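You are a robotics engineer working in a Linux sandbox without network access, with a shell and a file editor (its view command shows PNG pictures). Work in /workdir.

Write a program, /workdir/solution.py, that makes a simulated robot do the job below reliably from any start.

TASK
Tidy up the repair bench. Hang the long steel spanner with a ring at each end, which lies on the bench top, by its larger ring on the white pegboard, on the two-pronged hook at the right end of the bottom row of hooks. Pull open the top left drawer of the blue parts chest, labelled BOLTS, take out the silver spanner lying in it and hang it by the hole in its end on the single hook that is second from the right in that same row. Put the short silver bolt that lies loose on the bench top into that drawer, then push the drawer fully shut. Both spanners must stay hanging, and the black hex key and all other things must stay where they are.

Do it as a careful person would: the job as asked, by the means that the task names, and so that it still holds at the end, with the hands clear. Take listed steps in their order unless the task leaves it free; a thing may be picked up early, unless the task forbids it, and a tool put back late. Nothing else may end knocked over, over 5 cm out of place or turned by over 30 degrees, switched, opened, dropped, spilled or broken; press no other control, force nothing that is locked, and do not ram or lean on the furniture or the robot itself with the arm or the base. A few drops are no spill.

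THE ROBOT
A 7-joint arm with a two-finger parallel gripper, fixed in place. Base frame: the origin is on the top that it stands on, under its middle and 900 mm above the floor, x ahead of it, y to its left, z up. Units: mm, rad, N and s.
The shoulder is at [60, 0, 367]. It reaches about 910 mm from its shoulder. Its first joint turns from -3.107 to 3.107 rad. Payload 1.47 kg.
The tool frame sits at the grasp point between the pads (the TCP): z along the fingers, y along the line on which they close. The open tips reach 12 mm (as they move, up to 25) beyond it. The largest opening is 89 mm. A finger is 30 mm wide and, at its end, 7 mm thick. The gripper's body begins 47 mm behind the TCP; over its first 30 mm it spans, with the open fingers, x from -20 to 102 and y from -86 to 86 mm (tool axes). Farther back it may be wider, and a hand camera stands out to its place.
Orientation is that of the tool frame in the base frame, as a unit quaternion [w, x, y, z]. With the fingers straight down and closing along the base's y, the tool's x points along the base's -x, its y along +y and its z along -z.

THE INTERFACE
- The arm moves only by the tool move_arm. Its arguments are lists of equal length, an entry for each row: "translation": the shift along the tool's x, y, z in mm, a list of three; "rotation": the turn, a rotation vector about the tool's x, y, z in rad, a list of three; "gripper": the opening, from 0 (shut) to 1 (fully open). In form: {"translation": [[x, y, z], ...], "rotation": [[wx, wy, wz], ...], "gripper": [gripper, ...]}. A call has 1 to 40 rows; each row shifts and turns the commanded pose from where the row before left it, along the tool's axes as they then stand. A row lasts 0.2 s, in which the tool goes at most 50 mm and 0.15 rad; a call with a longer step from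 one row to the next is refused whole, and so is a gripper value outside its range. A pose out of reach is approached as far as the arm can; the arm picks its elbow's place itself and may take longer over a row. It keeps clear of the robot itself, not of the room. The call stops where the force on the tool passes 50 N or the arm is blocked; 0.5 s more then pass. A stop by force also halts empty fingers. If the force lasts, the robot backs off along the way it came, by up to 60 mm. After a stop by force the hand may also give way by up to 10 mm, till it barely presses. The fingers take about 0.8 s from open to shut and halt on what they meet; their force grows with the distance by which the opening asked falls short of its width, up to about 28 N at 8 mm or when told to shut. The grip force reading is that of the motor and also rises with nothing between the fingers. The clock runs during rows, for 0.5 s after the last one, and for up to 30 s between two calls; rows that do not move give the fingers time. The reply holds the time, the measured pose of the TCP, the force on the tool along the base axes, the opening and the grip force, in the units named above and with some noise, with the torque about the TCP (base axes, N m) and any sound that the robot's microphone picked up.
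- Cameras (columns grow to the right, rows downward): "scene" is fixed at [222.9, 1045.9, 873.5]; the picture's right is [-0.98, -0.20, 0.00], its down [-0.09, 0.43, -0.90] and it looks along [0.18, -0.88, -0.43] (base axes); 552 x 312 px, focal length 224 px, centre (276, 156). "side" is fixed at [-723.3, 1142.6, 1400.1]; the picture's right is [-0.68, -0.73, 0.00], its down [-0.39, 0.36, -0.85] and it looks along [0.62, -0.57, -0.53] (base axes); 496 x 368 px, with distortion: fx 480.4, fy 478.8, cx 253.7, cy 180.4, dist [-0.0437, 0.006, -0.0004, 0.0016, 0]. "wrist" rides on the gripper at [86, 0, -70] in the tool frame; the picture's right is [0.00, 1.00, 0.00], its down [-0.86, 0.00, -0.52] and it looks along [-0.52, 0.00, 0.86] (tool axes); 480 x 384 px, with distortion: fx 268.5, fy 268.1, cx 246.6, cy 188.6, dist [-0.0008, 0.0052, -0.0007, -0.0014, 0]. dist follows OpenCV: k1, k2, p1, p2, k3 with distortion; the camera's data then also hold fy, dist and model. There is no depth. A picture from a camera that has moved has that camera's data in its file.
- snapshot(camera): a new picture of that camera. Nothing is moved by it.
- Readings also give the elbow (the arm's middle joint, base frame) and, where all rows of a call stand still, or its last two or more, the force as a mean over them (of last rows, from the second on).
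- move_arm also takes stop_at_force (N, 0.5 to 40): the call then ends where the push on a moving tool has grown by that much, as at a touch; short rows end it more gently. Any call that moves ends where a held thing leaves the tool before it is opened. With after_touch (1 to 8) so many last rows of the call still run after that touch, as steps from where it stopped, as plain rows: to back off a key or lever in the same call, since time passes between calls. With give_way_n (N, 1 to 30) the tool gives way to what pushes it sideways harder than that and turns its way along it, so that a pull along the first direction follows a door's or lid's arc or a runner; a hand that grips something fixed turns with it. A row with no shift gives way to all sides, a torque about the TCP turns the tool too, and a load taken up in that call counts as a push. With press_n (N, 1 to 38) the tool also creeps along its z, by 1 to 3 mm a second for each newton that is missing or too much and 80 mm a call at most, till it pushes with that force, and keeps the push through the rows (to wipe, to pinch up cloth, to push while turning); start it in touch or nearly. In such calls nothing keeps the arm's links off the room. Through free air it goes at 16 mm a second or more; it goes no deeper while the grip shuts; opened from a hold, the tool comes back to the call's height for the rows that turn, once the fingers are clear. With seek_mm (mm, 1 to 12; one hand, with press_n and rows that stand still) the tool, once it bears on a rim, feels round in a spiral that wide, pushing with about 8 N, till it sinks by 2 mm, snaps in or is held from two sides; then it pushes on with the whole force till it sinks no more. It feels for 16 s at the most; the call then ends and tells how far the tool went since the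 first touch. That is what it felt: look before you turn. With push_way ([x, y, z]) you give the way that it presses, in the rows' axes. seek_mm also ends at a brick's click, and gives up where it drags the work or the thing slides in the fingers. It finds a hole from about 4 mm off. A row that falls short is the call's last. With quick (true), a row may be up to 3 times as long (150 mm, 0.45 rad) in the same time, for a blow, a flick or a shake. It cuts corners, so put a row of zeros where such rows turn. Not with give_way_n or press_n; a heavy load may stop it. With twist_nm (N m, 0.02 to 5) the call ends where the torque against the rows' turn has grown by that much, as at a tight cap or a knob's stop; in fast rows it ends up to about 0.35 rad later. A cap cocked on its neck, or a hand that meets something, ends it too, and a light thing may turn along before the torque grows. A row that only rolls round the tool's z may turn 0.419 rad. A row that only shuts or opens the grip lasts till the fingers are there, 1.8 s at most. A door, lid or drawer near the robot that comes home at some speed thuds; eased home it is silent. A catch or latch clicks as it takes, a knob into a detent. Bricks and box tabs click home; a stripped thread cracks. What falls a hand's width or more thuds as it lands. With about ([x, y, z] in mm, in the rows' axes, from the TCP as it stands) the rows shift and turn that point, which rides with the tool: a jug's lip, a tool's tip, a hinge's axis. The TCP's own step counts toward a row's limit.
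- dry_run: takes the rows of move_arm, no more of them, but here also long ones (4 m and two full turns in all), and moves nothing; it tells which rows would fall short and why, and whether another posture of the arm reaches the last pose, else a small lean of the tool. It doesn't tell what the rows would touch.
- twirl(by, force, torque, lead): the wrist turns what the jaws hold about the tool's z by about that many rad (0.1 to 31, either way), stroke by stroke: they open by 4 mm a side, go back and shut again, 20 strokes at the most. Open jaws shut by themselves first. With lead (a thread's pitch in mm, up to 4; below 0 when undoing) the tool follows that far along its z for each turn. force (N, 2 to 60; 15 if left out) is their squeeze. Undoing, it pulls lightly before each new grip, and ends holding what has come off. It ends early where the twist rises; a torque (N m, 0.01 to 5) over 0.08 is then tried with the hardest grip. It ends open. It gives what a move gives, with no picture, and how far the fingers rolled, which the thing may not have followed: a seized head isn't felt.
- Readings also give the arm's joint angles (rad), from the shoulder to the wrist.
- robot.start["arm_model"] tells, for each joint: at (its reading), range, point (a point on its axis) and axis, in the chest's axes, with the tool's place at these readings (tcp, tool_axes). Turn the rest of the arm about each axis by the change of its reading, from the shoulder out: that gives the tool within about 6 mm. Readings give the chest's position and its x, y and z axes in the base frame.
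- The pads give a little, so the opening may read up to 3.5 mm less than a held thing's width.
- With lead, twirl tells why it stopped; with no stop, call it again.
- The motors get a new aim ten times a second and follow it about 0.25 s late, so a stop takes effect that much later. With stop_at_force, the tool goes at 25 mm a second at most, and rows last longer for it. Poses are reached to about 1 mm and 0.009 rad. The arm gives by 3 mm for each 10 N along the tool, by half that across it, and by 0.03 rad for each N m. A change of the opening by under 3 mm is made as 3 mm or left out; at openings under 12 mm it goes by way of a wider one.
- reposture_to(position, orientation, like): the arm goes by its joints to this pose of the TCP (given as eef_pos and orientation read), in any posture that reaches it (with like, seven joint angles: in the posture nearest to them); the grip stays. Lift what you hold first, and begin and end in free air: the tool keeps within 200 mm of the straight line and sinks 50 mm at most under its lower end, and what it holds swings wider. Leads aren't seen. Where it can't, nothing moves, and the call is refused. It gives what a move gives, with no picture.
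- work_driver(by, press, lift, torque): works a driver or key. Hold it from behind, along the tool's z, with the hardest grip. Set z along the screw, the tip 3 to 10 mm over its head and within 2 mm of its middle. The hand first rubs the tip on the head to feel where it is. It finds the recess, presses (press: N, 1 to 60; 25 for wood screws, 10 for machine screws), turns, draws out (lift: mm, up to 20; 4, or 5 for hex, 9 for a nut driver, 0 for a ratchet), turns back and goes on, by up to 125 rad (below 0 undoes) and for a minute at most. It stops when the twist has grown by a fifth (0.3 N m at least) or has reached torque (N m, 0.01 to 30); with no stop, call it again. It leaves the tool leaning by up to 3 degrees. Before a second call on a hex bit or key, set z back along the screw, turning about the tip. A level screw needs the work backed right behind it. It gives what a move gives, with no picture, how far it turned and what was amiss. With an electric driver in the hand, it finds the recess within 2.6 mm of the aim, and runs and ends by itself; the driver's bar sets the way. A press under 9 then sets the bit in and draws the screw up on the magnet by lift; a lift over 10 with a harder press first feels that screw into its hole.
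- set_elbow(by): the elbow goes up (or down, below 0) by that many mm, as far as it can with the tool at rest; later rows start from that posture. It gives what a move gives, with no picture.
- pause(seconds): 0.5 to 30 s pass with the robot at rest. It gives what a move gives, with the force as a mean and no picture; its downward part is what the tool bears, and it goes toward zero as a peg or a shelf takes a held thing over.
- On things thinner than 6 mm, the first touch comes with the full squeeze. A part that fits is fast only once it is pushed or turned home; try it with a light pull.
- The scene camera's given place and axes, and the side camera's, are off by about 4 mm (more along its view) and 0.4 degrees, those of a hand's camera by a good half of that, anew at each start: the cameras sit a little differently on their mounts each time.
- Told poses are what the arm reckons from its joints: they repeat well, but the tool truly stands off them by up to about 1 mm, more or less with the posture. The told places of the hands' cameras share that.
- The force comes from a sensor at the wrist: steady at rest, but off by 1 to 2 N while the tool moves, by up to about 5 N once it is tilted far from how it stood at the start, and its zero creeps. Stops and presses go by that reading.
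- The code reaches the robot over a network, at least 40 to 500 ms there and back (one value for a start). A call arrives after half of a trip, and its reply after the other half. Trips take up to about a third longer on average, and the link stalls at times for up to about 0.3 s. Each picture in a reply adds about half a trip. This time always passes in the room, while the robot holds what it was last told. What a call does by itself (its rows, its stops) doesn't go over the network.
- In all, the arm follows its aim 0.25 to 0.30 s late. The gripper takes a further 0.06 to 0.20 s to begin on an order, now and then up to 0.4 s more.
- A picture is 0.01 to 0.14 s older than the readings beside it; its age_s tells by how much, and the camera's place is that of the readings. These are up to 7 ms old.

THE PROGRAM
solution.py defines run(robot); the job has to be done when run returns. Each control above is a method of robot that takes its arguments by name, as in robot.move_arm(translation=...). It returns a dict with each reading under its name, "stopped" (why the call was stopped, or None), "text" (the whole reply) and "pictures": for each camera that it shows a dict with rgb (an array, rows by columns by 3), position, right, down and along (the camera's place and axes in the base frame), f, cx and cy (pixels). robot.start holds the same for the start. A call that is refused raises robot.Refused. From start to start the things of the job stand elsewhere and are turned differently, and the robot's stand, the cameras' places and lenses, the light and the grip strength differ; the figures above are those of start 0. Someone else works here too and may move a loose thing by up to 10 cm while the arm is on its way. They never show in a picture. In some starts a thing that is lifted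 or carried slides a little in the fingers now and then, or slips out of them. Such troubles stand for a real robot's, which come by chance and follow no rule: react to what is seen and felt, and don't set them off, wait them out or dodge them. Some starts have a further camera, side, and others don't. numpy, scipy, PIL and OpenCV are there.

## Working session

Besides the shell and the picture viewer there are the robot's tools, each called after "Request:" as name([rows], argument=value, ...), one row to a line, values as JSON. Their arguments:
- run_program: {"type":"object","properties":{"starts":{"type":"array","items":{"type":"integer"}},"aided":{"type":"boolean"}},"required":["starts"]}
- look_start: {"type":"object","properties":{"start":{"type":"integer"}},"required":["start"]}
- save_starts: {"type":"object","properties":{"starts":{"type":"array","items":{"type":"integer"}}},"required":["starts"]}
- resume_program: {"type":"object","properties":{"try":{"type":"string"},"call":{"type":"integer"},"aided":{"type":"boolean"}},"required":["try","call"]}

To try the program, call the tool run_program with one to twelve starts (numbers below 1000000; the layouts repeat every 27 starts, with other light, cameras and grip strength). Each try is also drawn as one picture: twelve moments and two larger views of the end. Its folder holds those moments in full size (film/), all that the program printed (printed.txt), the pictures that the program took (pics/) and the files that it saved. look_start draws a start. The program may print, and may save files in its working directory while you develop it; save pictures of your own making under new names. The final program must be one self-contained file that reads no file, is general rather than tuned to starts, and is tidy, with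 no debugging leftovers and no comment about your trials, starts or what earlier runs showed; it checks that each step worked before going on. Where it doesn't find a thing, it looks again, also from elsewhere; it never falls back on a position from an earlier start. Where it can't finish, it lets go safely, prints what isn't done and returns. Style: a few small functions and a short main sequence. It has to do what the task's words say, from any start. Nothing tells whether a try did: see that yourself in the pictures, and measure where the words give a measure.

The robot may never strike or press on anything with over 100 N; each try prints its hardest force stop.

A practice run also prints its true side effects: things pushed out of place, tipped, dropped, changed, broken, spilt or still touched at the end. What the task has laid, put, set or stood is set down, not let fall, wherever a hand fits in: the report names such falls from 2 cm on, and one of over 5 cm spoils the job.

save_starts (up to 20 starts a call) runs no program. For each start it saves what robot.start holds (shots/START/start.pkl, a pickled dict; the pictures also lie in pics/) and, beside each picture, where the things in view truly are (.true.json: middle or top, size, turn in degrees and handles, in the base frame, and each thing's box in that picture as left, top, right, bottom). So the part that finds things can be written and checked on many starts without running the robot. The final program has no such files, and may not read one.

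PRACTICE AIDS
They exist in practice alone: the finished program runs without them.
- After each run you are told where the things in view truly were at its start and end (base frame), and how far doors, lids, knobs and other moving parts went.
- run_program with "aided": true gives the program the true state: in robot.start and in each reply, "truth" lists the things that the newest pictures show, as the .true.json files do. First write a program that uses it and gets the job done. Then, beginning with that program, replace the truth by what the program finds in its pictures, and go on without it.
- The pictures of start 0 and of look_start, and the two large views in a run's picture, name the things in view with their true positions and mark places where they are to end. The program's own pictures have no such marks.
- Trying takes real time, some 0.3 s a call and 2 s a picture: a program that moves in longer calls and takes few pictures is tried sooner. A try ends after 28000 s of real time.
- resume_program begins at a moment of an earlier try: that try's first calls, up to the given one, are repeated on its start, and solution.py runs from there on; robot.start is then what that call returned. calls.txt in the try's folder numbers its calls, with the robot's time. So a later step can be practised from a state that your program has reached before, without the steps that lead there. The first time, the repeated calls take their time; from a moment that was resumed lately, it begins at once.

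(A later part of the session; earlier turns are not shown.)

```bash
cd /workdir; cat dev/p_head.py dev/p_arm.py
```

```text
"""Tidy the repair bench: hang both spanners on the pegboard, put the bolt into the BOLTS drawer and shut that.

All moves are planned in the frame of the parts chest, which is found in the pictures. Things are found by fitting
their outlines to the edges in the pictures of the hand's camera, and the last millimetres are made by touch.
"""

import collections
import contextlib
import functools
import itertools

import cv2
import numpy as np
from scipy import ndimage
from scipy.spatial.transform import Rotation

# The furniture, in mm from the front left foot of the parts chest. Boxes are two opposite corners.
RIGHT, IN, UP = np.eye(3)
CHEST = (598, 180, 358)
BENCH = ((-730, -400), (625, 200))
BENCH_TOP = ((-730, -480, 0), (625, 200, 0))  # where things may lie, also standing out over the edge
CHEST_TOP = ((-85, -70, 358), (598, 195, 358))
ON_BENCH = [((-2, -4, 0), (600, 210, 362)),                                     # chest
            *(((x - 11, -28, 15), (x + 11, 0, 310)) for x in (104, 299, 494)),  # its knobs
            ((-765, 70, 0), (-190, 210, 125))]                                  # cartons along the wall
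WALLS = [((-765, 95, 500), (80, 210, 1000)),                                    # pegboard and what is on it
         ((-3000, 197, -900), (3000, 700, 3000)), ((657, -3000, -900), (1100, 700, 3000))]
ROOM = [((-765, -405, -100), (640, 210, 5)), *ON_BENCH, *WALLS]

# The BOLTS drawer: its knob and the strokes (x, z) of its name when it is shut, and its shape when it is pulled out.
KNOB, KNOB_WIDTH, TRAVEL = np.array([104, -25, 298.0]), 17.6, 120
LETTERS = [[(81.7, 330.9), (79.5, 333.4), (72.7, 333.4), (72.7, 321.7), (80, 321.7), (82.3, 324.7), (80, 327.8),
            (74, 327.8)],
           [(92.7 + 5.8 * np.cos(a), 327.6 + 6.1 * np.sin(a)) for a in np.radians(range(0, 361, 30))],
           [(103.6, 334.4), (103.6, 321.7), (112.5, 321.7)], [(112, 333.4), (124, 333.4)], [(118, 332.4), (118, 320.7)],
           [(135.5, 332), (131, 333.7), (127, 332), (128, 329), (135, 326.2), (136, 323.4), (131.5, 321.4),
            (127, 323.4)]]
OPEN_DRAWER = ((8, -150, 270), (200, 0, 346))
DRAWER_FLOOR = ((12, -118, 278), (196, 37, 278))
DRAWER_MOUTH = np.array([104, -59, 278.0])
DRAWER_WALLS = [((0, -130, 270), (208, -118.5, 344.5)), ((0, 37, 270), (208, 60, 344.5)),
                ((0, -130, 270), (12.5, 40, 344.5)), ((195.5, -130, 270), (208, 40, 344.5)),
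                ((-2, -0.5, 353), (600, 180, 358)), ((-2, -0.5, 0), (6, 180, 358)), ((200, -0.5, 0), (600, 180, 358))]

# A hook: the middle between the bends of its prongs, how far they are to each side of it, and their length.
# A ring goes over the raised tip at one of the `tilts` to it, and is left `depth` mm behind the bend.
Hook = collections.namedtuple("Hook", "bend spread length tilts depth")
DOUBLE_HOOK = Hook(np.array([37, 111.3, 722.4]), 11, 82, (0.4, 0.58), 25)
SINGLE_HOOK = Hook(np.array([-217, 121.4, 721.8]), 0, 72, (0.12, 0.24, 0.36), 6.5)
TIP, PRONG, ROD = np.array([0, -7.6, 18]), np.array([0, 1, -0.052]), 2.2


class Failed(Exception):
    """A step did not work."""


# ---------------------------------------------------------------- geometry

def unit(v):
    v = np.asarray(v, float)
    return v / np.linalg.norm(v, axis=-1, keepdims=True)


def frame(position, z, x):
    """The pose at `position` with this z axis, and its x axis as near to `x` as it can be."""
    z = unit(z)
    x = unit(x - z * np.dot(x, z))
    pose = np.eye(4)
    pose[:3] = np.c_[x, np.cross(z, x), z, position]
    return pose


def heading(yaw):
    return np.array([np.cos(yaw), np.sin(yaw), 0])


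def yaw_of(pose):
    return np.arctan2(pose[1, 0], pose[0, 0])


def moved(pose, shift):
    pose = pose.copy()
    pose[:3, 3] += shift
    return pose


def place(pose, points):
    return np.asarray(points, float) @ pose[:3, :3].T + pose[:3, 3]


def apart(a, b):
    """How far two poses differ, in mm; a turn counts as it shows 100 mm from its axis."""
    return np.linalg.norm((a - b)[:3] * (100, 100, 100, 1), axis=0).max()


def between(a, b, step, turn):
    """Poses from a (left out) to b, no more than `step` mm and `turn` rad apart."""
    shift = b[:3, 3] - a[:3, 3]
    spin = Rotation.from_matrix(a[:3, :3].T @ b[:3, :3]).as_rotvec()
    count = int(max(np.linalg.norm(shift) / step, np.linalg.norm(spin) / turn)) + 1
    poses = [moved(a, shift * (k + 1) / count) for k in range(count)]
    for k, pose in enumerate(poses):
        pose[:3, :3] = a[:3, :3] @ Rotation.from_rotvec(spin * (k + 1) / count).as_matrix()
    return poses


def box_distance(points, boxes):
    """The signed distance of each point from the nearest box."""
    boxes = np.asarray(boxes)
    gap = np.maximum(boxes[:, 0] - points[..., None, :], points[..., None, :] - boxes[:, 1])
    return (np.linalg.norm(np.maximum(gap, 0), axis=-1) + np.minimum(gap.max(-1), 0)).min(-1)


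# ---------------------------------------------------------------- arm model and planning

STAND = [((-145, -140, 0), (145, 225, 102)), ((-150, 120, 0), (-80, 195, 890)), ((-110, 85, 785), (-5, 195, 895))]
HAND_BALLS = np.array([(0, 0, -250, 50), (0, 0, -190, 47), (0, 0, -135, 52), (0, 35, -85, 40), (0, -35, -85, 40),
                       (0, 50, -40, 30), (0, -50, -40, 30), (0, 35, 0, 25), (0, -35, 0, 25), (88, 0, -78, 28)], float)


def length(path):
    return np.linalg.norm(np.diff(path, axis=0), axis=1).sum()


class Arm:
    """Kinematics of the arm, for many postures at once, and its distance from what is around it."""

    def __init__(self, start):
        model, origin = start["arm_model"], np.array(start["chest position"])
        self.at, self.axes = np.array(model["at"]), unit(model["axis"])
        self.points = np.array(model["point"]) + origin
        self.low, self.high = np.array(model["range"]).T
        self.low[[3, 5]] = 0.65, 0.2  # the elbow and the wrist stay a little bent
        self.tool = frame(model["tcp"] + origin, model["tool_axes"][2], model["tool_axes"][0])
        self.random = np.random.default_rng(0)

    def forward(self, q):
        """The tool poses, and the points and axes of the joints."""
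        turn, shift = np.tile(np.eye(3), (len(q), 1, 1)), np.zeros((len(q), 3))
        points, axes = [], []
        for point, axis, angle in zip(self.points, self.axes, (q - self.at).T):
            points.append(turn @ point + shift)
            axes.append(turn @ axis)
            skew, angle = np.cross(np.eye(3), axis), angle[:, None, None]
            turn = turn @ (np.eye(3) + np.sin(angle) * skew + (1 - np.cos(angle)) * skew @ skew)
            shift = points[-1] - turn @ point
        tool = np.tile(np.eye(4), (len(q), 1, 1))
        tool[:, :3, :3], tool[:, :3, 3] = turn @ self.tool[:3, :3], turn @ self.tool[:3, 3] + shift
        return tool, np.stack(points, 1), np.stack(axes, 1)

    def inverse(self, pose, q, rounds):
        """Postures near q that reach the pose, and which of them do."""
        for _ in range(rounds):
            tool, points, axes = self.forward(q)
            spin = Rotation.from_matrix(pose[:3, :3] @ tool[:, :3, :3].transpose(0, 2, 1)).as_rotvec()
            error = np.c_[(pose[:3, 3] - tool[:, :3, 3]) / 300, spin]
            jac = np.concatenate([np.cross(axes, tool[:, None, :3, 3] - points) / 300, axes], 2)
            step = (jac @ np.linalg.solve(jac.transpose(0, 2, 1) @ jac + 1e-3 * np.eye(6), error[..., None]))[..., 0]
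            step /= np.maximum(1, np.abs(step).max(1, keepdims=True) / 0.4)
            q = np.clip(q + step, self.low + 0.03, self.high - 0.03)
        return q, np.abs(error).max(1) < 0.003

    def balls(self, q, hand):
        """Centres and radii of balls that cover the column (4), upper arm (5), forearm (6) and hand."""
        tool, p, a = self.forward(q)
        p, a = p.transpose(1, 0, 2), a.transpose(1, 0, 2)
        links = [(p[0] - UP * depth, 58) for depth in (0, 80, 160, 230)]
        links += [(p[1] + 70 * a[1] + 35 * a[2], 72), (p[1] + 30 * a[1] + 130 * a[2], 60), (p[1] + 205 * a[2], 55),
                  (p[3] + 5 * a[3], 60), (p[3] - 75 * a[3], 62), (p[4] - 265 * a[4] - 65 * a[3], 62),
                  (p[4] - 230 * a[4], 58), (p[4] - 160 * a[4], 52), (p[4] - 80 * a[4] - 35 * a[5], 52),
                  (p[4] - 50 * a[5], 48), (p[4] + 15 * a[5], 52)]
        in_hand = hand[:, :3] @ tool[:, :3, :3].transpose(0, 2, 1) + tool[:, None, :3, 3]
        centres = np.concatenate([np.stack([centre for centre, _ in links], 1), in_hand], 1)
        return centres, np.r_[[radius for _, radius in links], hand[:, 3]]

    def clearance(self, q, room, hand):
        """How far each posture keeps from the room, the stand and the arm itself, and a load from the bench's edge."""
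        centres, radii = self.balls(q, hand)
        to_room, boxes = room
        gaps = [box_distance(place(to_room, centres[:, 7:]), boxes) - radii[7:],
                box_distance(centres[:, 5:], STAND) - radii[5:] + 15,
                place(to_room, centres[:, 15 + len(HAND_BALLS):])[..., 1] - BENCH[0][1]]
        for near, far in ((slice(0, 7), slice(12, None)), (slice(7, 11), slice(17, None))):
            distances = np.linalg.norm(centres[:, near, None] - centres[:, None, far], axis=-1)
            gaps.append((distances - radii[near, None] - radii[far]).min(1) + 15)
        return np.concatenate(gaps, 1).min(1)

    def elbow_height(self, q):
        """How far the elbow is over the tool, or over a good height. Under that, joint moves stray from their aim."""
        tool, points, _ = self.forward(q)
        return points[:, 3, 2] - np.minimum(tool[:, 2, 3], 570)

    def safety(self, q, room, hand):
        """Two margins for each posture, both good from 35 on."""
        return np.c_[self.clearance(q, room, hand), 35 + self.elbow_height(q)]

    def prospect(self, q, poses, room):
        """For each posture, the least clearance on its way through the poses; zero where it does not get through."""
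        score, alive = np.full(len(q), 70.0), np.arange(len(q))
        for pose in [poses[0]] + [p for a, b in zip(poses, poses[1:]) for p in between(a, b, 25, 0.15)]:
            if len(q):
                q, good = self.inverse(pose, q, 4)
                spare = np.minimum(q - self.low, self.high - q).min(1)
                clearance = self.clearance(q, room, HAND_BALLS[:3])
                score[alive] = np.minimum.reduce([score[alive], clearance, 200 * spare]) * good
                q, alive = q[score[alive] > 0], alive[score[alive] > 0]
        return score

    def postures(self, poses, now, room, hand):
        """The best postures, with their scores, for the first pose from which the arm can go on through the others."""
        seeds = self.random.uniform(self.low, self.high, (300, 7))
        seeds[:60] = now + self.random.normal(0, 0.5, (60, 7))
        seeds[0] = now
        q, good = self.inverse(poses[0], seeds, 50)
        safety = self.safety(q, room, hand).min(1) * good
        q, safety = q[safety > 10], safety[safety > 10]
        score = np.minimum(safety, self.prospect(q, poses, room))
        merit = score - 8 * np.linalg.norm(q - now, axis=1)
        return [(merit[k], q[k]) for k in np.argsort(-merit) if score[k] > 10][:3]

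    def route(self, start, goal, room, hand, margin):
        """Postures from start to goal between which the joints can move straight and keep the margin, or None."""
        ends = np.array([start, goal])
        at_ends = self.safety(ends, room, hand)

        def free(a, b):
            q = np.linspace(a, b, int(np.abs(b - a).max() / 0.05) + 2)
            from_ends = np.abs(q[:, None] - ends).max(2, keepdims=True)
            return (self.safety(q, room, hand) > np.minimum(margin, (at_ends - 3 + 25 * from_ends).min(1))).all()

        def shortened(path):
            rest, path = np.concatenate([np.linspace(a, b, 6)[1:] for a, b in zip(path, path[1:])]), path[:1]
            while len(rest):
                far = next((k for k in range(len(rest) - 1, 0, -1) if free(path[-1], rest[k])), 0)
                path, rest = path + [rest[far]], rest[far + 1:]
            return path

        if free(start, goal):
            return [start, goal]
        trees, found = ([[start]], [[goal]]), []
        for attempt in range(400):
            tree, other = trees[attempt % 2], trees[1 - attempt % 2]
            aim = start + self.random.random() * (goal - start) + self.random.normal(0, 0.3 + attempt / 200, 7)
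            aim = np.clip(aim, self.low + 0.15, self.high - 0.15)
            branch, link = (min(t, key=lambda path: np.linalg.norm(path[-1] - aim)) for t in (tree, other))
            if free(branch[-1], aim):
                tree.append(branch + [aim])
                if free(aim, link[-1]):
                    found.append((tree[-1] + link[::-1])[::1 - 2 * (attempt % 2)])
            if len(found) > 3:
                break
        return shortened(shortened(min(found, key=length)[::-1])[::-1]) if found else None

    def stages(self, a, b):
        """Postures from a (left out) to b, between which the tool goes nearly straight."""
        first, middle, last = self.forward(np.array([a, (a + b) / 2, b]))[0][:, :3, 3]
        bulge, sag = np.linalg.norm(middle - (first + last) / 2), min(first[2], last[2]) - middle[2]
        if np.abs(b - a).max() < 1 and bulge < 90 and sag < 25:
            return [b]
        return self.stages(a, (a + b) / 2) + self.stages((a + b) / 2, b)
```

```bash
cd /workdir; cat dev/p_task.py
```

```text
# ---------------------------------------------------------------- finding, taking and setting down

# Places to look from: the point looked at, the camera's distance, and the surface that is searched.
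OVER_BENCH = [((-113, -150, 0), 480, BENCH_TOP), ((-60, -260, 0), 380, BENCH_TOP), ((-60, -70, 0), 380, BENCH_TOP),
              ((-400, -130, 0), 480, BENCH_TOP), ((220, -170, 0), 420, BENCH_TOP)]
OVER_CHEST = [((150, 50, 358), 300, CHEST_TOP)]
OVER_DRAWER = [((104, -75, 278), 260, DRAWER_FLOOR), ((104, -45, 278), 290, DRAWER_FLOOR)]


def look_at(bot, point, distance):
    """Bring the hand's camera over a point, with the fingers out of its way."""
    tools = [frame(point, 0.36 * way - UP, way) for way in COMPASS]
    bot.travel([[moved(tool, -tool[:3, :3] @ ((86, 0, -70) + distance * unit((-0.38, 0, 0.92))))] for tool in tools])
    if not bot.thing and bot.opening < 80:
        bot.grip(89)


def find_bench(bot):
    """Set the robot's frame to that of the parts chest."""
    pictures = list(bot.robot.start["pictures"].values())

    def fit(origin, spread, trials):
        views = [View(picture, np.eye(4)) for picture in pictures]
        bot.origin, score = refine(views, chest_outline, origin, spread, trials)
        return score > 0.22

    for _ in range(3):
        if fit(locate_bench(pictures), (150, 45, 0, 0, 0, 0.13), 8000):
            bot.go(moved(bot.pose, IN * min(0, -60 - bot.pose[1, 3])))
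            look_at(bot, *OVER_BENCH[0][:2])
            pictures.append(bot.picture())
            if fit(bot.origin, (25, 25, 0, 0, 0, 0.07), 3000):
                return
        else:
            bot.move(moved(bot.pose, 30 * bot.pose[:3, 0]), force=5)
            pictures.append(bot.picture())
    raise Failed("the bench and the parts chest were not found")


def search(bot, thing, lookouts, misses=()):
    """Where the thing lies, and a view of it; `misses` are poses at which a closer look did not show it."""
    for point, distance, surface in lookouts:
        with contextlib.suppress(Failed):
            look_at(bot, point, distance)
        view = bot.view()
        for rough, likeness in candidates(view, thing, surface, 4):
            buried = box_distance(place(rough, thing.middle) + 40 * UP, ON_BENCH) < -20
            if surface is BENCH_TOP and (likeness < 0.8 or buried):
                continue
            for pose, score in either_way(view, thing, rough, 7):
                if score - 0.15 * sum(apart(pose, miss) < 15 for miss in misses) > 0.45:
                    return pose, view
    raise Failed(f"the {thing.name} was not found")


def head_for(bot, grips):
    """Bring the hand over the best of the grips that the arm can carry out, and return that one."""
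    grips = sorted(grips, key=lambda grip: -grip.merit)
    return grips[bot.travel([[backed(g.tool, 130), g.tool, *g.onward] for g in grips], [3 * g.merit for g in grips])]


def see_again(view, thing, pose, near):
    pose, score = fit_thing(view, thing, pose, near)
    if score < 0.35:
        raise Failed(f"the {thing.name} does not show where it was")
    return pose


def straddle(bot, thing, pose, grip):
    """Bring the open fingers down beside the thing, looking on the way."""
    offset, view = np.linalg.inv(pose) @ grip.tool, bot.view()
    seen, score = either_way(view, thing, pose, 6)[0] if grip.end is None else fit_thing(view, thing, pose, 6)
    if score < 0.5 or seen[:3, 0] @ pose[:3, 0] < 0:
        raise Failed(f"the {thing.name} does not lie as it seemed to")
    bot.way_out = [backed(seen @ offset, 130)]
    bot.grip(grip.opening)
    bot.go(backed(seen @ offset, 110), backed(seen @ offset, 35), step=15, force=8)
    tool = (see_again(bot.view(), thing, seen, 4) if grip.end is None else seen) @ offset
    if bot.touch(tool, tool[:3, 2], 4) < -4:
        raise Failed(f"a finger landed on something beside the {thing.name}")
    bot.move(moved(bot.pose, 0.9 * UP))


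def close_on(bot, thing, width, held):
    opening = bot.asked
    bot.grip(0)
    if abs(bot.opening - width) > 4.5:
        bot.grip(opening)
        raise Failed(f"the fingers missed the {thing.name}")
    bot.thing, bot.held, bot.taken = thing, held, held


def plan_grips(bot, thing, pose, view, tried):
    """The ways to take the thing, best far from the tool poses `tried`, and the edge to which a spanner is to go."""
    cluttered, boxes = clutter(view, thing, pose), WALLS if on_chest(pose) else bot.boxes[1:]
    edge = CHEST_EDGE if bot.drawer > 10 or on_chest(pose) else free_edge(thing, pose, cluttered, bot.origin)
    grips = []
    for grip in drawer_grips(thing, pose) if in_drawer(pose) else open_grips(thing, pose, cluttered, bot.origin, boxes):
        merit = grip.merit - sum(max(0, 30 - np.linalg.norm((grip.tool - tool)[:2, 3])) for tool in tried)
        if grip.end is None and not in_drawer(pose):
            grips.append(grip._replace(merit=merit - 35))
        if grip.end is not None or thing is not BOLT:
            onward = (way_to_edge(thing, np.linalg.inv(grip.tool) @ pose, grip.tool, edge) if grip.end is None
                      else [grip.end, backed(grip.end, 130)])
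            path, hand = np.array([grip.tool, *onward]), hand_points(grip.width)
            if in_drawer(pose) or min(path_gap(path, hand, boxes), path_gap(bot.origin @ path, hand, STAND)) > 2:
                grips.append(grip._replace(merit=merit, onward=onward))
    return grips, edge


def pick_up(bot, thing, lookouts):
    """Find the thing and take it by its sides. A bolt in the drawer is left there; a drawer in the way is shut.

    Return the edge for a spanner, and whether the arm can go straight on to it.
    """
    misses, tried = [], []
    for _ in range(8):
        pose, view = search(bot, thing, lookouts, misses)
        if in_drawer(pose) and thing is BOLT:
            return None
        grips, edge = plan_grips(bot, thing, pose, view, tried)
        try:
            grip = head_for(bot, grips)
            tried.append(grip.tool)
            straddle(bot, thing, pose, grip)
        except Failed as trouble:
            print(f"Trouble: {trouble}")
            misses.append(pose)
        else:
            if grip.end is None:
                close_on(bot, thing, grip.width, np.linalg.inv(grip.tool) @ pose)
                return edge, bool(grip.onward)
            bot.move(*sweep(bot.pose, grip), force=10 if grip.width else 20, opening=grip.width)
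            bot.way_out = [backed(bot.pose, 130)]
            if grip.width:
                bot.grip(bot.opening + 5)
        bot.back_out()
        under_drawer = bot.drawer > 10 and box_distance(place(pose, thing.middle) + KNOB * UP, [OPEN_DRAWER]) < 60
        if under_drawer and len(misses) > 1:
            slide_drawer(bot, 0)
            misses = []
    raise Failed(f"the {thing.name} could not be taken")


def let_down(bot, tool):
    """Lower what the hand holds till it rests, at about that tool pose, and let it go."""
    if bot.touch(tool, tool[:3, 2], 4) < -30:
        raise Failed(f"the {bot.thing.name} met something on its way down")
    bot.release(bot.opening + 12)


def lay_at_edge(bot, edge, straight):
    """Lay the spanner down with its ring end standing out over the edge, and return its pose."""
    if not straight:
        first, *rest = way_to_edge(bot.thing, bot.held, bot.pose, edge)[-5:]
        bot.travel([[moved(first, 80 * UP), first, *rest]])
    *path, above, away = way_to_edge(bot.thing, bot.held, bot.pose, edge)
    bot.way_out = []
    bot.go(*path, step=25)
    tool = moved(path[-1], -7 * UP)
    pose, bot.way_out = tool @ bot.held, [above, away]
    let_down(bot, tool)
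    return pose


def take_deeply(bot, thing, pose, edge, wanted):
    """Take the end that stands out over the edge with the whole pads, leaning about as `wanted`."""
    leans = wanted + np.array([0, 0.1, -0.1, 0.2, 0.4])
    lean = leans[bot.travel([deep_grip(pose, edge, lean) for lean in leans], -300 * np.abs(leans - wanted))]
    away, above, *_ = deep_grip(pose, edge, lean)
    bot.way_out = [above, away]
    bot.go(above, step=25, opening=thing.width + 14)
    view = bot.view()
    pose = see_again(view, thing, pose, 5)
    if thing is RING_SPANNER and shows_smaller_ring(view, pose):
        raise Failed("the ring spanner lies with its smaller ring outward")
    *_, near, tool = deep_grip(pose, edge, lean)
    if not (bot.move(near, step=15, force=8) and bot.move(tool, step=3, force=4)) and apart(bot.pose, tool) > 8:
        raise Failed(f"a finger landed on something beside the {thing.name}")
    close_on(bot, thing, thing.width, np.linalg.inv(bot.pose) @ pose)
    bot.back_out(gently=False)


def set_down(bot, spots, boxes):
    """Lay what the hand holds at one of the spots (a point and a yaw), and return its pose."""
    grips = [Grip(0, bot.thing.lying(*spot) @ np.linalg.inv(bot.held), round(bot.opening) + 12) for spot in spots]
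    tool = head_for(bot, roomy(grips, boxes, 3, 12)).tool
    bot.way_out = [backed(tool, 130)]
    let_down(bot, tool)
    bot.back_out()
    return tool @ bot.held


# ---------------------------------------------------------------- hanging

def upright(position, pitch=0, swing=0, tilt=0):
    """A spanner with its ring at the top. The ring's axis is raised by `pitch`; the shank is swung to the right round
    that axis and then lowered by `tilt`."""
    pose = frame(position, UP * np.sin(pitch) - IN * np.cos(pitch), UP)
    pose[:3, :3] = pose[:3, :3] @ Rotation.from_euler("ZY", (swing, -tilt)).as_matrix()
    return pose


def threading(hook, bend, side, swing, tilt):
    """The poses that take a ring down over the tip of the prong on that side, round its bend and along it."""
    bend, steep, swing = bend + 1.25 * side * hook.spread * RIGHT, np.arctan2(TIP[2], -TIP[1]), side * swing
    return [upright(bend + 1.7 * TIP, steep, swing, tilt), upright(bend + 0.5 * TIP, steep, swing, tilt),
            upright(bend + (0, 0.7, 1.2), 0.6, swing), upright(bend + 5 * PRONG, 0.3, swing),
            upright(bend + 6 * PRONG, 0.25), upright(bend + hook.depth * PRONG, 0.06)]


def stations(hook, side, swing, aside):
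    """A pose low in front of the pegboard, then the poses that show the hook on both sides of the ring."""
    middle = upright(hook.bend + TIP - 55 * IN, 0, side * swing)
    return [upright(hook.bend - (side * aside, 120, 240), 1.1, side * swing)] + [
        middle @ moved(np.eye(4), (15, way * (50 + hook.spread), 0)) for way in (side, -side)]


def carrying(bot, poses, step):
    """The tool poses that take the held spanner through the poses, in steps of `step` mm at its ring."""
    poses = [bot.pose @ bot.held, *poses]
    return [pose @ np.linalg.inv(bot.held) for a, b in zip(poses, poses[1:]) for pose in between(a, b, step, step / 70)]


def see_hold(bot):
    """See how the spanner sits in the fingers, in which it may have slid or tipped; return that view."""
    picture, fits = bot.picture(), []
    along = bot.taken[0, 3] * RIGHT
    pieces, between_pads = bot.thing.pieces + along, bot.taken @ moved(np.eye(4), -along)
    for sunk, tipped, doubt in ((1, 0.03, 0), (12, 0.03, 0.15), (1, 0.9, 0.17)):
        pose, score = refine([View(picture, bot.tool)], lambda *_: pieces[pieces[:, 0, 0] > 16], between_pads,
                             (10, 1.5, sunk, 0.04, tipped, 0.04))
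        fits.append((score - doubt, pose @ moved(np.eye(4), along)))
    score, held = max(fits, key=lambda fit: fit[0])
    if score < 0.35:
        raise Failed(f"the {bot.thing.name} does not show in the fingers as it should")
    bot.held = held
    return View(picture, bot.origin)


def see_hook(views, hook, bend, near):
    spread = (near, near, min(near, 6), 0, 0, 0.02)
    pose, score = refine(views, functools.partial(hook_outline, hook=hook), moved(np.eye(4), bend), spread, 3000)
    if score < 0.33:
        raise Failed("the hook does not show")
    return pose[:3, 3]


def aim_at_hook(bot, hook):
    """Look at the hook and the held ring from both sides, then from over the tip; return the ring's way onto it."""
    side = np.sign(np.linalg.inv(bot.origin)[0, 3] - hook.bend[0])
    ways = itertools.product((0, 0.5, 0.95, -0.5), hook.tilts, (0, 150))
    ways = sorted(ways, key=lambda way: abs(way[0]) + 10 * way[1])
    options = [stations(hook, side, swing, aside) + threading(hook, hook.bend, side, swing, tilt)
               for swing, tilt, aside in ways]
    merits = [-10 * abs(swing) - 100 * tilt for swing, tilt, _ in ways]
    *way, aside = ways[bot.travel(options @ np.linalg.inv(bot.held), merits)]
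    views = []
    for station in stations(hook, side, way[0], aside)[1:]:
        bot.go(station @ np.linalg.inv(bot.held), step=20)
        views.append(see_hold(bot))
    bend = see_hook(views, hook, hook.bend, 14)
    over = threading(hook, bend, side, *way)[0]
    bot.way_out = carrying(bot, [moved(over, -40 * IN)], 8)[::-1]
    bot.go(*carrying(bot, [moved(over, -40 * IN), over], 8))
    views.append(see_hold(bot))
    return threading(hook, see_hook(views, hook, bend, 3), side, *way)


def thread(bot, poses, force):
    path = carrying(bot, poses, 2)
    bot.way_out = path[::-1] + bot.way_out
    if not bot.move(*path, force=force) or apart(bot.pose, path[-1]) > 4:
        raise Failed(f"the {bot.thing.name} caught on the hook")


def lower_onto_hook(bot, thing, poses):
    """Thread the ring on, lower it till the hook bears it, and let it go. A touch on the prong tells its height."""
    bend = poses[1][:3, 3] - 0.5 * TIP
    down = [moved(poses[1], -share * TIP) for share in np.arange(0, 1.5, 0.02)]
    resting = down[np.argmax(gaps(down, circle(0, thing.hole, -thing.rest), [(bend, bend + 30 * IN)]) < ROD)]
    thread(bot, [poses[0], moved(resting, 7 * unit(TIP))], 4)
    bot.touch(resting @ np.linalg.inv(bot.held), -unit(TIP), 2.5)
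    bot.held = np.linalg.inv(bot.pose) @ resting
    thread(bot, poses[2:], 7)
    if bot.move(moved(bot.pose, -UP * (thing.hole + 4)), step=1, force=3):
        raise Failed(f"the hook does not bear the {thing.name}")
    bot.release(36)


def hangs(bot, thing, ring, tool):
    """Whether the spanner shows, from one of a few places in front of that tool pose, on the prong that has `ring`."""
    for side in (0, 40, -40):
        bot.go(moved(tool, (side, -110, 0)), opening=89)
        expected = upright(ring - UP * (thing.hole - 2))
        if refine([bot.view()], lambda *_: thing.pieces, expected, (6, 6, 30, 0.25, 0.1, 0.1), 3000)[1] > 0.35:
            return True
    return False


def take_spanner(bot, thing, hook, lookouts):
    """Get a firm hold on a spanner. For a far hook the hand leans back more, which gains reach."""
    edge, straight = pick_up(bot, thing, lookouts)
    try:
        pose = lay_at_edge(bot, edge, straight)
    except Failed:
        recover(bot, afresh=True)
        raise
    far = np.linalg.norm(place(bot.origin, hook.bend) - bot.arm.points[0]) > 680
    take_deeply(bot, thing, pose, edge, -0.62 if far else -0.42)


def hang(bot, thing, hook, lookouts):
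    if not bot.thing:
        take_spanner(bot, thing, hook, lookouts)
    poses = aim_at_hook(bot, hook)
    try:
        lower_onto_hook(bot, thing, poses)
    except Failed as trouble:
        if bot.thing:
            raise
        print(f"Trouble: {trouble}")
    bot.way_out = [moved(bot.pose, -60 * IN)]
    bot.back_out()
    if not hangs(bot, thing, poses[-1][:3, 3], poses[-1] @ np.linalg.inv(bot.held)):
        raise Failed(f"the {thing.name} does not show on its hook")


# ---------------------------------------------------------------- the drawer

def knob_grip(out):
    """The tool pose that holds the knob, slantwise from above, when the drawer is so far out."""
    return frame(KNOB + (0, -8.5 - out, 6), IN * np.sin(0.7) - UP * np.cos(0.7), -IN)


def see_drawer(bot):
    """See how far the drawer is out. The first look, while it is still shut, also gives the chest's place closely."""
    start, half_out = bot.pose, moved(np.eye(4), -TRAVEL / 2 * IN)
    for side in (0, -40, 40):
        bot.go(moved(start, side * RIGHT), opening=89)
        picture = bot.picture()
        if not bot.drawer:
            view = View(picture, np.eye(4))
            origin, score = refine([view], corner_outline, bot.origin, (12, 12, 3, 0, 0, 0.006), 3000)
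            bot.origin = origin if score > 0.5 else bot.origin
        pose, score = refine([View(picture, bot.origin)], drawer_outline, half_out, (5, TRAVEL / 2, 0, 0, 0, 0), 3000)
        if score > 0.48:
            bot.drawer = -pose[1, 3]
            return
    raise Failed("the drawer's front does not show")


def slide_drawer(bot, goal):
    """Take the knob, and pull or push the drawer to the end of its travel."""
    first, last = knob_grip(bot.drawer), knob_grip(goal)
    bot.travel([[backed(first, 100), first, last, backed(last, 100)]], boxes=ROOM)
    see_drawer(bot)
    grip, way = knob_grip(bot.drawer), -IN if goal else IN
    bot.go(backed(grip, 100), step=15, force=8, opening=45)
    bot.way_out = [backed(grip, 100)]
    bot.move(grip, step=10, force=8)
    bot.grip(0)
    end, home = moved(bot.pose, (bot.drawer - goal) * IN), False
    for beyond, step, force in ((-8, 15, 38), (14, 1, 12), (14, 1, 25), (14, 1, 38)):
        if abs(bot.opening - KNOB_WIDTH) < 4 and not home:
            stopped = not bot.move(moved(end, beyond * way), step=step, force=force)
            bot.drawer = goal + (end - bot.pose)[1, 3]
            home = stopped and (bot.pose - end)[:3, 3] @ way > -3
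    bot.way_out = [backed(bot.pose, 100)]
    bot.grip(45)
    bot.back_out()
    see_drawer(bot)
    if not home or abs(bot.drawer - goal) > 5:
        raise Failed(f"the drawer is {bot.drawer:.0f} mm out")


def stow_bolt(bot):
    """Lay the bolt in the open drawer, and see that it lies there."""
    if bot.drawer < TRAVEL - 10:
        put_aside(bot)
        slide_drawer(bot, TRAVEL)
    if not bot.thing:
        pick_up(bot, BOLT, OVER_BENCH + OVER_DRAWER + OVER_CHEST)
    if bot.drawer < TRAVEL - 10:
        raise Failed("the drawer had to be shut to get at the bolt")
    if bot.thing:
        points = DRAWER_MOUTH + np.outer((0, -12, 12), IN)
        pose = set_down(bot, itertools.product(points, np.radians(range(0, 360, 30))), DRAWER_WALLS)
        look_at(bot, *OVER_DRAWER[0][:2])
        if fit_thing(bot.view(), BOLT, pose, 8)[1] < 0.3:
            search(bot, BOLT, OVER_DRAWER)


# ---------------------------------------------------------------- the job

def put_aside(bot):
    """Lay what the hand holds, if anything, on the widest bare patch of the bench."""
    if not bot.thing:
        return
    look_at(bot, *OVER_BENCH[0][:2])
    view, xs, ys = bot.view(), np.arange(-400, 200, 4.0), np.arange(-380, 60, 4.0)
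    rgb = flat_map(view, cv2.GaussianBlur(view.rgb, (0, 0), 1), 0, xs, ys)
    tint, points = rgb / (rgb.sum(-1, keepdims=True) + 30), np.dstack(np.meshgrid(xs, ys, [0]))
    wood = np.abs(tint - np.median(tint[tint[..., 0] > 0.4], axis=0)).sum(-1) < 0.1
    free = np.pad(wood & (box_distance(points + KNOB * UP, bot.boxes) > 0), 1)
    point = points.reshape(-1, 3)[ndimage.distance_transform_edt(free)[1:-1, 1:-1].argmax()]
    set_down(bot, [(point, yaw) for yaw in np.radians(range(0, 360, 30))], bot.boxes[1:])


def recover(bot, afresh):
    """Get back to free air, without the thing if that holds the hand back; to begin `afresh`, also empty the hand."""
    with contextlib.suppress(Failed, bot.robot.Refused):
        try:
            bot.back_out()
        except Failed:
            bot.way_out = []
            bot.release(bot.opening + 12)
            bot.move(backed(bot.pose, 100), step=25, force=15)
        if afresh:
            put_aside(bot)


def persist(bot, step):
    """Try a step several times, now and then with a new grip; tell whether it worked."""
    for attempt in range(1, 19):
        try:
            step()
            return True
        except (Failed, bot.robot.Refused) as trouble:
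            print(f"Trouble: {trouble}")
        recover(bot, afresh=attempt % 3 == 0)
    return False


def run(robot):
    bot = Bot(robot)
    steps = {"find the bench": lambda: find_bench(bot),
             "hang the ring spanner": lambda: hang(bot, RING_SPANNER, DOUBLE_HOOK, OVER_BENCH + OVER_CHEST),
             "open the drawer": lambda: slide_drawer(bot, TRAVEL),
             "hang the silver spanner": lambda: hang(bot, SILVER_SPANNER, SINGLE_HOOK,
                                                     OVER_DRAWER + OVER_CHEST + OVER_BENCH),
             "put the bolt into the drawer": lambda: stow_bolt(bot),
             "shut the drawer": lambda: slide_drawer(bot, 0)}
    for number, step in enumerate(steps.values()):
        if not persist(bot, step):
            print("Not done: " + "; ".join(list(steps)[number:]))
            return
    print("The bench is tidy.")
```

```bash
cd /workdir; cat dev/p_vis.py dev/p_find.py dev/p_things.py
```

```text
# ---------------------------------------------------------------- pictures

class View:
    """A picture, and where the points of one frame (`origin`, a pose in the base frame) fall in it."""

    def __init__(self, picture, origin):
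        left, _, right = np.linalg.svd([picture["right"], picture["down"], picture["along"]])
        self.axes = left @ right @ origin[:3, :3]
        self.eye = place(np.linalg.inv(origin), picture["position"])
        self.focal = np.array([picture["f"], picture.get("fy", picture["f"])])
        self.centre = np.array([picture["cx"], picture["cy"]]) - 0.5
        self.dist = picture.get("dist", np.zeros(5))
        self.rgb = np.asarray(picture["rgb"], np.float32)
        self.fields = {}

    def project(self, points):
        x, y, depth = np.moveaxis(((points - self.eye) @ self.axes.T).astype(np.float32), -1, 0)
        x, y = (np.clip(v / np.maximum(depth, 1), -2, 2) for v in (x, y))
        k1, k2, p1, p2, k3 = map(float, self.dist)
        r = x * x + y * y
        gain = 1 + r * (k1 + r * (k2 + r * k3)) + 2 * (p1 * y + p2 * x)
        return (np.stack([x * gain + p2 * r, y * gain + p1 * r], -1) * self.focal + self.centre).astype(np.float32)

    def sample(self, image, points):
        """The image's values at points (rows, columns, 3); zero outside the picture."""
        return cv2.remap(image, self.project(points), None, cv2.INTER_LINEAR)

    def fit(self, pieces, blur):
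        """How well each outline (outlines, pieces, 2 ends, 3) lies on edges: a value for each piece, 1 at best."""
        if blur not in self.fields:
            self.fields[blur] = edge_field(self.rgb, blur)
        ends = self.project(pieces)
        field = cv2.remap(self.fields[blur], (ends[:, :, 0] + ends[:, :, 1]) / 2, None, cv2.INTER_LINEAR)
        return (field * doubled(ends[:, :, 1] - ends[:, :, 0])).sum(-1)


def doubled(way):
    """The direction of a line as (cos, sin) of twice its angle, the same for both of its senses."""
    x, y = way[..., 0], way[..., 1]
    return np.stack([x * x - y * y, 2 * x * y], -1) / (x * x + y * y + 1e-9)[..., None]


def edge_field(rgb, blur):
    """The doubled direction of the edges, weighted by a strength that levels off."""
    level = cv2.GaussianBlur(np.sqrt(rgb + 4), (0, 0), 0.7)
    dx, dy = cv2.Sobel(level, -1, 1, 0) / 8, cv2.Sobel(level, -1, 0, 1) / 8
    power = (dx * dx + dy * dy).mean(-1)
    field = np.dstack([(dy * dy - dx * dx).mean(-1), -2 * (dx * dy).mean(-1)]) / ((power + 0.012) ** 0.78)[..., None]
    return cv2.GaussianBlur(field, (0, 0), blur) if blur else field


def polyline(corners, step):
    """A line through the corners, cut into short pieces."""
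    corners = np.asarray(corners, float)
    runs = [np.linspace(a, b, int(np.linalg.norm(b - a) / step) + 2) for a, b in zip(corners, corners[1:])]
    return np.concatenate([np.stack([run[:-1], run[1:]], 1) for run in runs])


def circle(x, radius, z, first=0, last=360):
    angles = np.radians(np.linspace(first, last, int(np.radians(last - first) * radius / 1.3) + 2))
    return np.c_[x + radius * np.cos(angles), radius * np.sin(angles), np.full(len(angles), z)]


def posed(pose, changes):
    """The pose after each change: a shift and a rotation vector, in the pose's own axes."""
    poses = np.tile(np.eye(4), (len(changes), 1, 1))
    poses[:, :3, :3], poses[:, :3, 3] = Rotation.from_rotvec(changes[:, 3:]).as_matrix(), changes[:, :3]
    return pose @ poses


def refine(views, outline, pose, spread, trials=1500):
    """The pose, within about `spread` (3 shifts, 3 turns) of the given one, where the outline best meets the edges."""
    random, outlines = np.random.default_rng(0), [outline(view, pose) for view in views]

    def score(changes, blur):
        poses = posed(pose, changes).astype(np.float32)
        return np.concatenate([view.fit((pieces.reshape(-1, 3).astype(np.float32) @ poses[:, :3, :3].transpose(0, 2, 1)
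                                         + poses[:, None, :3, 3]).reshape(len(poses), -1, 2, 3), blur)
                               for view, pieces in zip(views, outlines)], 1).mean(1)

    spread = np.asarray(spread, float)
    best = random.uniform(-1, 1, (trials, 6)) * spread
    for blur in (3, 2, 2, 1, 1, 1, 0, 0, 0, 0):
        elite = best[np.argsort(-score(best, blur))[:20]]
        steps = elite[random.integers(20, size=400)] - elite[random.integers(20, size=400)]
        steps = steps * random.random((400, 1)) + random.normal(0, 0.005 + 0.015 * blur, (400, 6)) * spread
        best = np.r_[np.zeros((1, 6)), elite, elite[random.integers(20, size=400)] + steps]
        best = np.clip(best, -1.3 * spread, 1.3 * spread)
    scores = score(best, 0)
    return posed(pose, best[[scores.argmax()]])[0], scores.max()


def flat_map(view, image, height, xs, ys):
    """The image as it lies on the level plane at that height, over a grid."""
    return view.sample(image, np.dstack([*np.meshgrid(xs, ys), np.full((len(ys), len(xs)), height)]))


def warmth(view):
    """High on wood, near zero on grey and below zero on blue."""
    red, _, blue = cv2.split(cv2.GaussianBlur(view.rgb, (0, 0), 0.8))
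    return (red - blue) / (red + blue + 15)


def bare(view):
    """Near one where the picture shows anything but wood."""
    return np.clip((0.34 - warmth(view)) * 7, 0, 1)


def locate_bench(pictures):
    """The rough pose of the chest's front left foot, from where its blue top and the wooden bench top show."""
    cell, grid = 15, np.arange(-1500, 1501, 15.0)
    views = [View(picture, np.eye(4)) for picture in pictures]
    blue = sum(flat_map(v, np.clip((-warmth(v) - 0.1) * 12, -0.5, 1), CHEST[2], grid, grid) for v in views)
    wood = sum(flat_map(v, np.clip((warmth(v) - 0.3) * 12, -0.5, 1), 0, grid, grid) for v in views)
    x, y = np.meshgrid(*[np.arange(-66, 67) * cell] * 2)
    best = (-np.inf, None)
    for yaw in np.radians(np.arange(0, 360, 3)):
        right, back = x * np.cos(yaw) + y * np.sin(yaw), y * np.cos(yaw) - x * np.sin(yaw)
        score = 0
        for image, low, high, rim in ((blue, (0, 0), CHEST[:2], 45), (wood, BENCH[0], BENCH[1], 90)):
            outside = np.maximum.reduce([low[0] - right, right - high[0], low[1] - back, back - high[1]])
            inner, outer = outside < 0, (outside >= 0) & (outside < rim)
            template = inner / inner.sum() - 0.5 * outer / outer.sum()
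            score = score + cv2.filter2D(image, -1, template.astype(np.float32), borderType=cv2.BORDER_CONSTANT)
        score[np.hypot(*np.meshgrid(grid, grid)) > 1000] = -np.inf
        row, column = np.unravel_index(score.argmax(), score.shape)
        if score[row, column] > best[0]:
            best = score[row, column], frame((grid[column], grid[row], 0), UP, np.array([np.cos(yaw), np.sin(yaw), 0]))
    return best[1]


def finger_outline(opening):
    y = opening / 2
    one = np.r_[polyline([(15.7, y + 7.2, -3), (15.7, y + 7.2, 9)], 0.9),
                polyline([(15.7, y + 6, 10), (15.7, y + 2, 10)], 0.3),
                polyline([(12, y, 10.6), (-12, y, 10.6)], 1.8), polyline([(-14.1, y, 9), (-14.1, y, -22)], 2.3)]
    return np.r_[one, one * [1, -1, 1]]


def chest_outline(view, pose):
    """The edges of the chest that the camera can see, and those of the bench top."""
    eye, size = place(np.linalg.inv(pose), view.eye), np.array(CHEST)
    corners = [np.array(c) for c in itertools.product((0, 1), repeat=3)]
    lines = [polyline([a * size, b * size], 12) for a, b in itertools.combinations(corners, 2)
             if np.abs(a - b).sum() == 1 and ((a == b) & np.where(a == 1, eye > size, eye < 0)).any()]
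    (left, front), (right, back) = BENCH
    bench = polyline([(0, back, 0), (left, back, 0), (left, front, 0), (right, front, 0), (right, 0, 0)], 30)
    return np.concatenate(lines + [bench])


def rod_outline(view, pose, rods, radius):
    """The two sides of each straight rod, as the camera sees them."""
    eye, sides = place(np.linalg.inv(pose), view.eye), []
    for a, b, step in rods:
        aside = radius * unit(np.cross(np.subtract(b, a), a - eye))
        sides += [polyline([a + sign * aside, b + sign * aside], step) for sign in (1, -1)]
    return np.concatenate(sides)


def hook_outline(view, pose, hook):
    bends = np.outer(np.unique((-hook.spread, hook.spread)), RIGHT)
    rods = [rod for bend in bends for rod in ((bend + TIP, bend, 1.5), (bend, bend + hook.length * PRONG, 4))]
    return rod_outline(view, pose, rods, ROD)


def front_outline(view, pose):
    """The label and the knob of the top left drawer."""
    label = polyline([(59.3, -2, 317), (148.7, -2, 317), (148.7, -2, 339), (59.3, -2, 339), (59.3, -2, 317)], 4)
    face = polyline(circle(0, KNOB_WIDTH / 2, 0)[:, [0, 2, 1]] + KNOB, 4)
    return np.r_[label, face, rod_outline(view, pose, [(KNOB, KNOB + 20 * IN, 2)], KNOB_WIDTH / 2)]


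def drawer_outline(view, pose):
    strokes = [(a, b, 2.5) for line in LETTERS for a, b in itertools.pairwise(np.insert(line, 1, -2, axis=1))]
    return np.r_[front_outline(view, pose), rod_outline(view, pose, strokes, 1.3)]


def corner_outline(view, pose):
    """The chest's top left corner, with the top left drawer, shut, and the one under it."""
    edges = [polyline([(-1, 0, 150), (-1, 0, 358), (250, 0, 358)], 5), polyline([(10, 0, 353.5), (250, 0, 353.5)], 5)]
    return np.concatenate(edges + [drawer_outline(view, pose), front_outline(view, pose) - 90 * UP])


# ---------------------------------------------------------------- loose things

def mirrored(*parts):
    """The closed loop that has these points on one side of the x axis."""
    side = np.concatenate(parts)
    return np.r_[side, side[::-1] * [1, -1, 1], side[:1]]


def in_drawer(pose):
    return DRAWER_MOUTH[2] < pose[2, 3] < CHEST[2]


def on_chest(pose):
    return pose[2, 3] > CHEST[2]


class Thing:
    """A long flat thing that lies along -x from the middle of its ring (or head), `rest` mm above what bears it.

    Its `holds` tell where to take it: how far along it, the hand's turn (or half a turn more), its width and a merit.
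    Its `rims`, if any, are a line that it covers and one that it leaves bare only when it lies the right way round.
    """

    def __init__(self, name, rest, holds, loops, rims=()):
        self.name, self.rest, self.holds, self.loops, self.rims = name, rest, holds, loops, rims
        self.width = holds[0][2]
        self.pieces = np.concatenate([polyline(loop, 2.5) for loop in loops])
        self.middle = RIGHT * (loops[0][:, 0].min() + loops[0][:, 0].max()) / 2
        self.reach, self.hole = np.ptp(loops[0][:, 0]) / 2, max(loop[0, 0] for loop in loops[1:] or loops)

    def under(self, pose, along):
        """The point of the ground under the thing, so far along it."""
        return place(pose, (-along, 0, -self.rest))

    def lying(self, point, yaw):
        """Its pose with its middle over that point of the ground."""
        return frame(point + self.rest * UP - self.middle[0] * heading(yaw), UP, heading(yaw))

    def outline(self, view, pose):
        """The pieces of the outline that the chest's top does not hide."""
        points = place(pose, self.pieces[:, 0])
        depth = (points + (view.eye - points) * (CHEST[2] - points[:, 2:]) / (view.eye[2] - points[:, 2:]))[:, 1]
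        return self.pieces[depth < -2] if in_drawer(pose) and (depth < -2).mean() > 0.3 else self.pieces

    def template(self, yaw, cell):
        """What the edges' directions and the share of bare metal are around the thing's middle."""
        half, turn = int(self.reach / cell) + 6, Rotation.from_rotvec(yaw * UP).as_matrix()[:2] / cell
        image = np.zeros((2 * half + 1, 2 * half + 1, 3), np.float32)
        ends = (self.pieces - self.middle) @ turn.T + half
        column, row = np.int32(np.round(ends.mean(1))).T
        np.add.at(image[..., :2], (row, column), doubled(ends[:, 1] - ends[:, 0]) / len(ends))
        loops = [np.int32(16 * ((loop - self.middle) @ turn.T + half)) for loop in self.loops]
        inside = cv2.fillPoly(np.zeros(image.shape[:2], np.uint8), loops, 1, shift=4)
        around = cv2.dilate(inside, np.ones((7, 7), np.uint8)) - inside
        image[..., 2] = inside / inside.sum() - around / around.sum()
        return image


RING_SPANNER = Thing("ring spanner", 3, [(80 + shift, 0, 12, -abs(shift) / 8) for shift in range(-42, 43, 14)], [
    mirrored(circle(0, 18, 0, 0, 160), [(-17, 5.8, 2), (-144, 5.8, 2)], circle(-160, 17, 0, 22, 180)),
    circle(0, 12, 0), circle(-160, 11, 0)], rims=[mirrored(circle(0, radius, 0, 40, 140)) for radius in (18, 12)])
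SILVER_SPANNER = Thing("silver spanner", 5, [(76 + shift, 0, 13, -abs(shift) / 8) for shift in range(-36, 37, 6)], [
    mirrored(circle(0, 10.6, 4, 0, 135), [(-10, 7.3, 2), (-20, 6.3, 2), (-40, 5.8, 2), (-70, 6.2, 2), (-100, 6.8, 2),
                                          (-120, 7.5, 2), (-133, 9, 2)], circle(-149, 14.8, 2, 42, 140)),
    circle(0, 7, 4)])
BOLT = Thing("bolt", 9, [(23, 0, 9, 0), (15, np.pi / 2, 37, -10)], [
    mirrored([(3.2, 8.4, 3), (-3.2, 8.4, 3), (-3.2, 4.1, 0), (-33.5, 4.1, -4)])],
    rims=[mirrored(circle(x, 6.5, z, 70, 110)) for x, z in ((0, 3), (-30, -3))])


def clutter(view, thing, pose):
    """A function that tells for which share of some points the view shows something else lying on the bench."""
    outline = [np.int32(view.project(place(pose, thing.loops[0])))]
    free = cv2.polylines(cv2.fillPoly(1 - bare(view) * (not on_chest(pose)), outline, 1), outline, True, 1, 5)
    return lambda ground, xs, ys: 1 - view.sample(free, place(ground, np.dstack(np.meshgrid(xs, ys, [0])))).mean()


def candidates(view, thing, surface, count):
    """The poses on a level surface (two opposite corners) that look most like the thing, with their scores."""
    cell, (low, high) = 2.0, np.array(surface, float)
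    xs, ys = (np.arange(low[k] - 10, high[k] + 10, cell) for k in (0, 1))
    level = low[2] + thing.rest
    rgb = flat_map(view, view.rgb, level, xs, ys)
    seen = cv2.erode(flat_map(view, np.ones_like(view.rgb[..., 0]), level, xs, ys), np.ones((5, 5), np.uint8))
    metal = flat_map(view, bare(view), level, xs, ys)
    image = np.dstack([edge_field(rgb, 0.8) * seen[..., None], np.where(seen > 0.9, metal, 0.5)])
    best, yaws = np.full(seen.shape, -1.0), np.zeros(seen.shape)
    for yaw in np.linspace(0, 2 * np.pi, int(1.5 * thing.reach), endpoint=False):
        template = thing.template(yaw, cell)
        score = sum(cv2.filter2D(image[..., k], -1, template[..., k], borderType=cv2.BORDER_REPLICATE)
                    for k in range(3))
        margin = thing.reach * np.abs([np.cos(yaw), np.sin(yaw)]) - 4
        score[:, (xs < low[0] + margin[0]) | (xs > high[0] - margin[0])] = -1
        score[(ys < low[1] + margin[1]) | (ys > high[1] - margin[1])] = -1
        yaws[score > best], best = yaw, np.maximum(best, score)
    rows, columns = np.nonzero(best == ndimage.maximum_filter(best, 15))
    found = []
    for k in np.argsort(-best[rows, columns])[:count]:
        row, column = rows[k], columns[k]
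        found.append((thing.lying(np.array([xs[column], ys[row], low[2]]), yaws[row, column]), best[row, column]))
    return found


def fit_thing(view, thing, pose, near):
    """The pose, within about `near` mm of the given one, where the thing fits the picture best, and its score."""
    return refine([view], thing.outline, pose, (near, near, 0, 0, 0, min(0.3, 1.5 * near / thing.reach)), 600)


def either_way(view, thing, pose, near):
    """The fits of the thing both ways round, the likelier first."""
    def doubt(fit):
        colours = [view.sample(np.abs(warmth(view)), place(fit[0], [rim])).mean() for rim in thing.rims]
        return -np.diff(colours).sum() - 0.2 * fit[1]

    turned = pose @ frame(2 * thing.middle, UP, -RIGHT)
    return sorted((fit_thing(view, thing, start, near) for start in (pose, turned)), key=doubt)


def shows_smaller_ring(view, pose):
    """Whether a close view shows the ring spanner's smaller ring where its larger one should be."""
    def ring(*radii):
        return np.concatenate([polyline(circle(0, radius, 0, -150, 150), 2) for radius in radii])

    fits = [refine([view], lambda *_: ring(*radii), pose, (3, 2, 0, 0, 0, 0), 300)
            for radii in ((11.4, 17), (12.6, 18.4))]
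    centre = max(fits, key=lambda fit: fit[1])[0]
    small_hole, large_rim = (view.fit(place(centre, ring(radius))[None], 0).mean() for radius in (11.3, 18.5))
    return small_hole > large_rim
```

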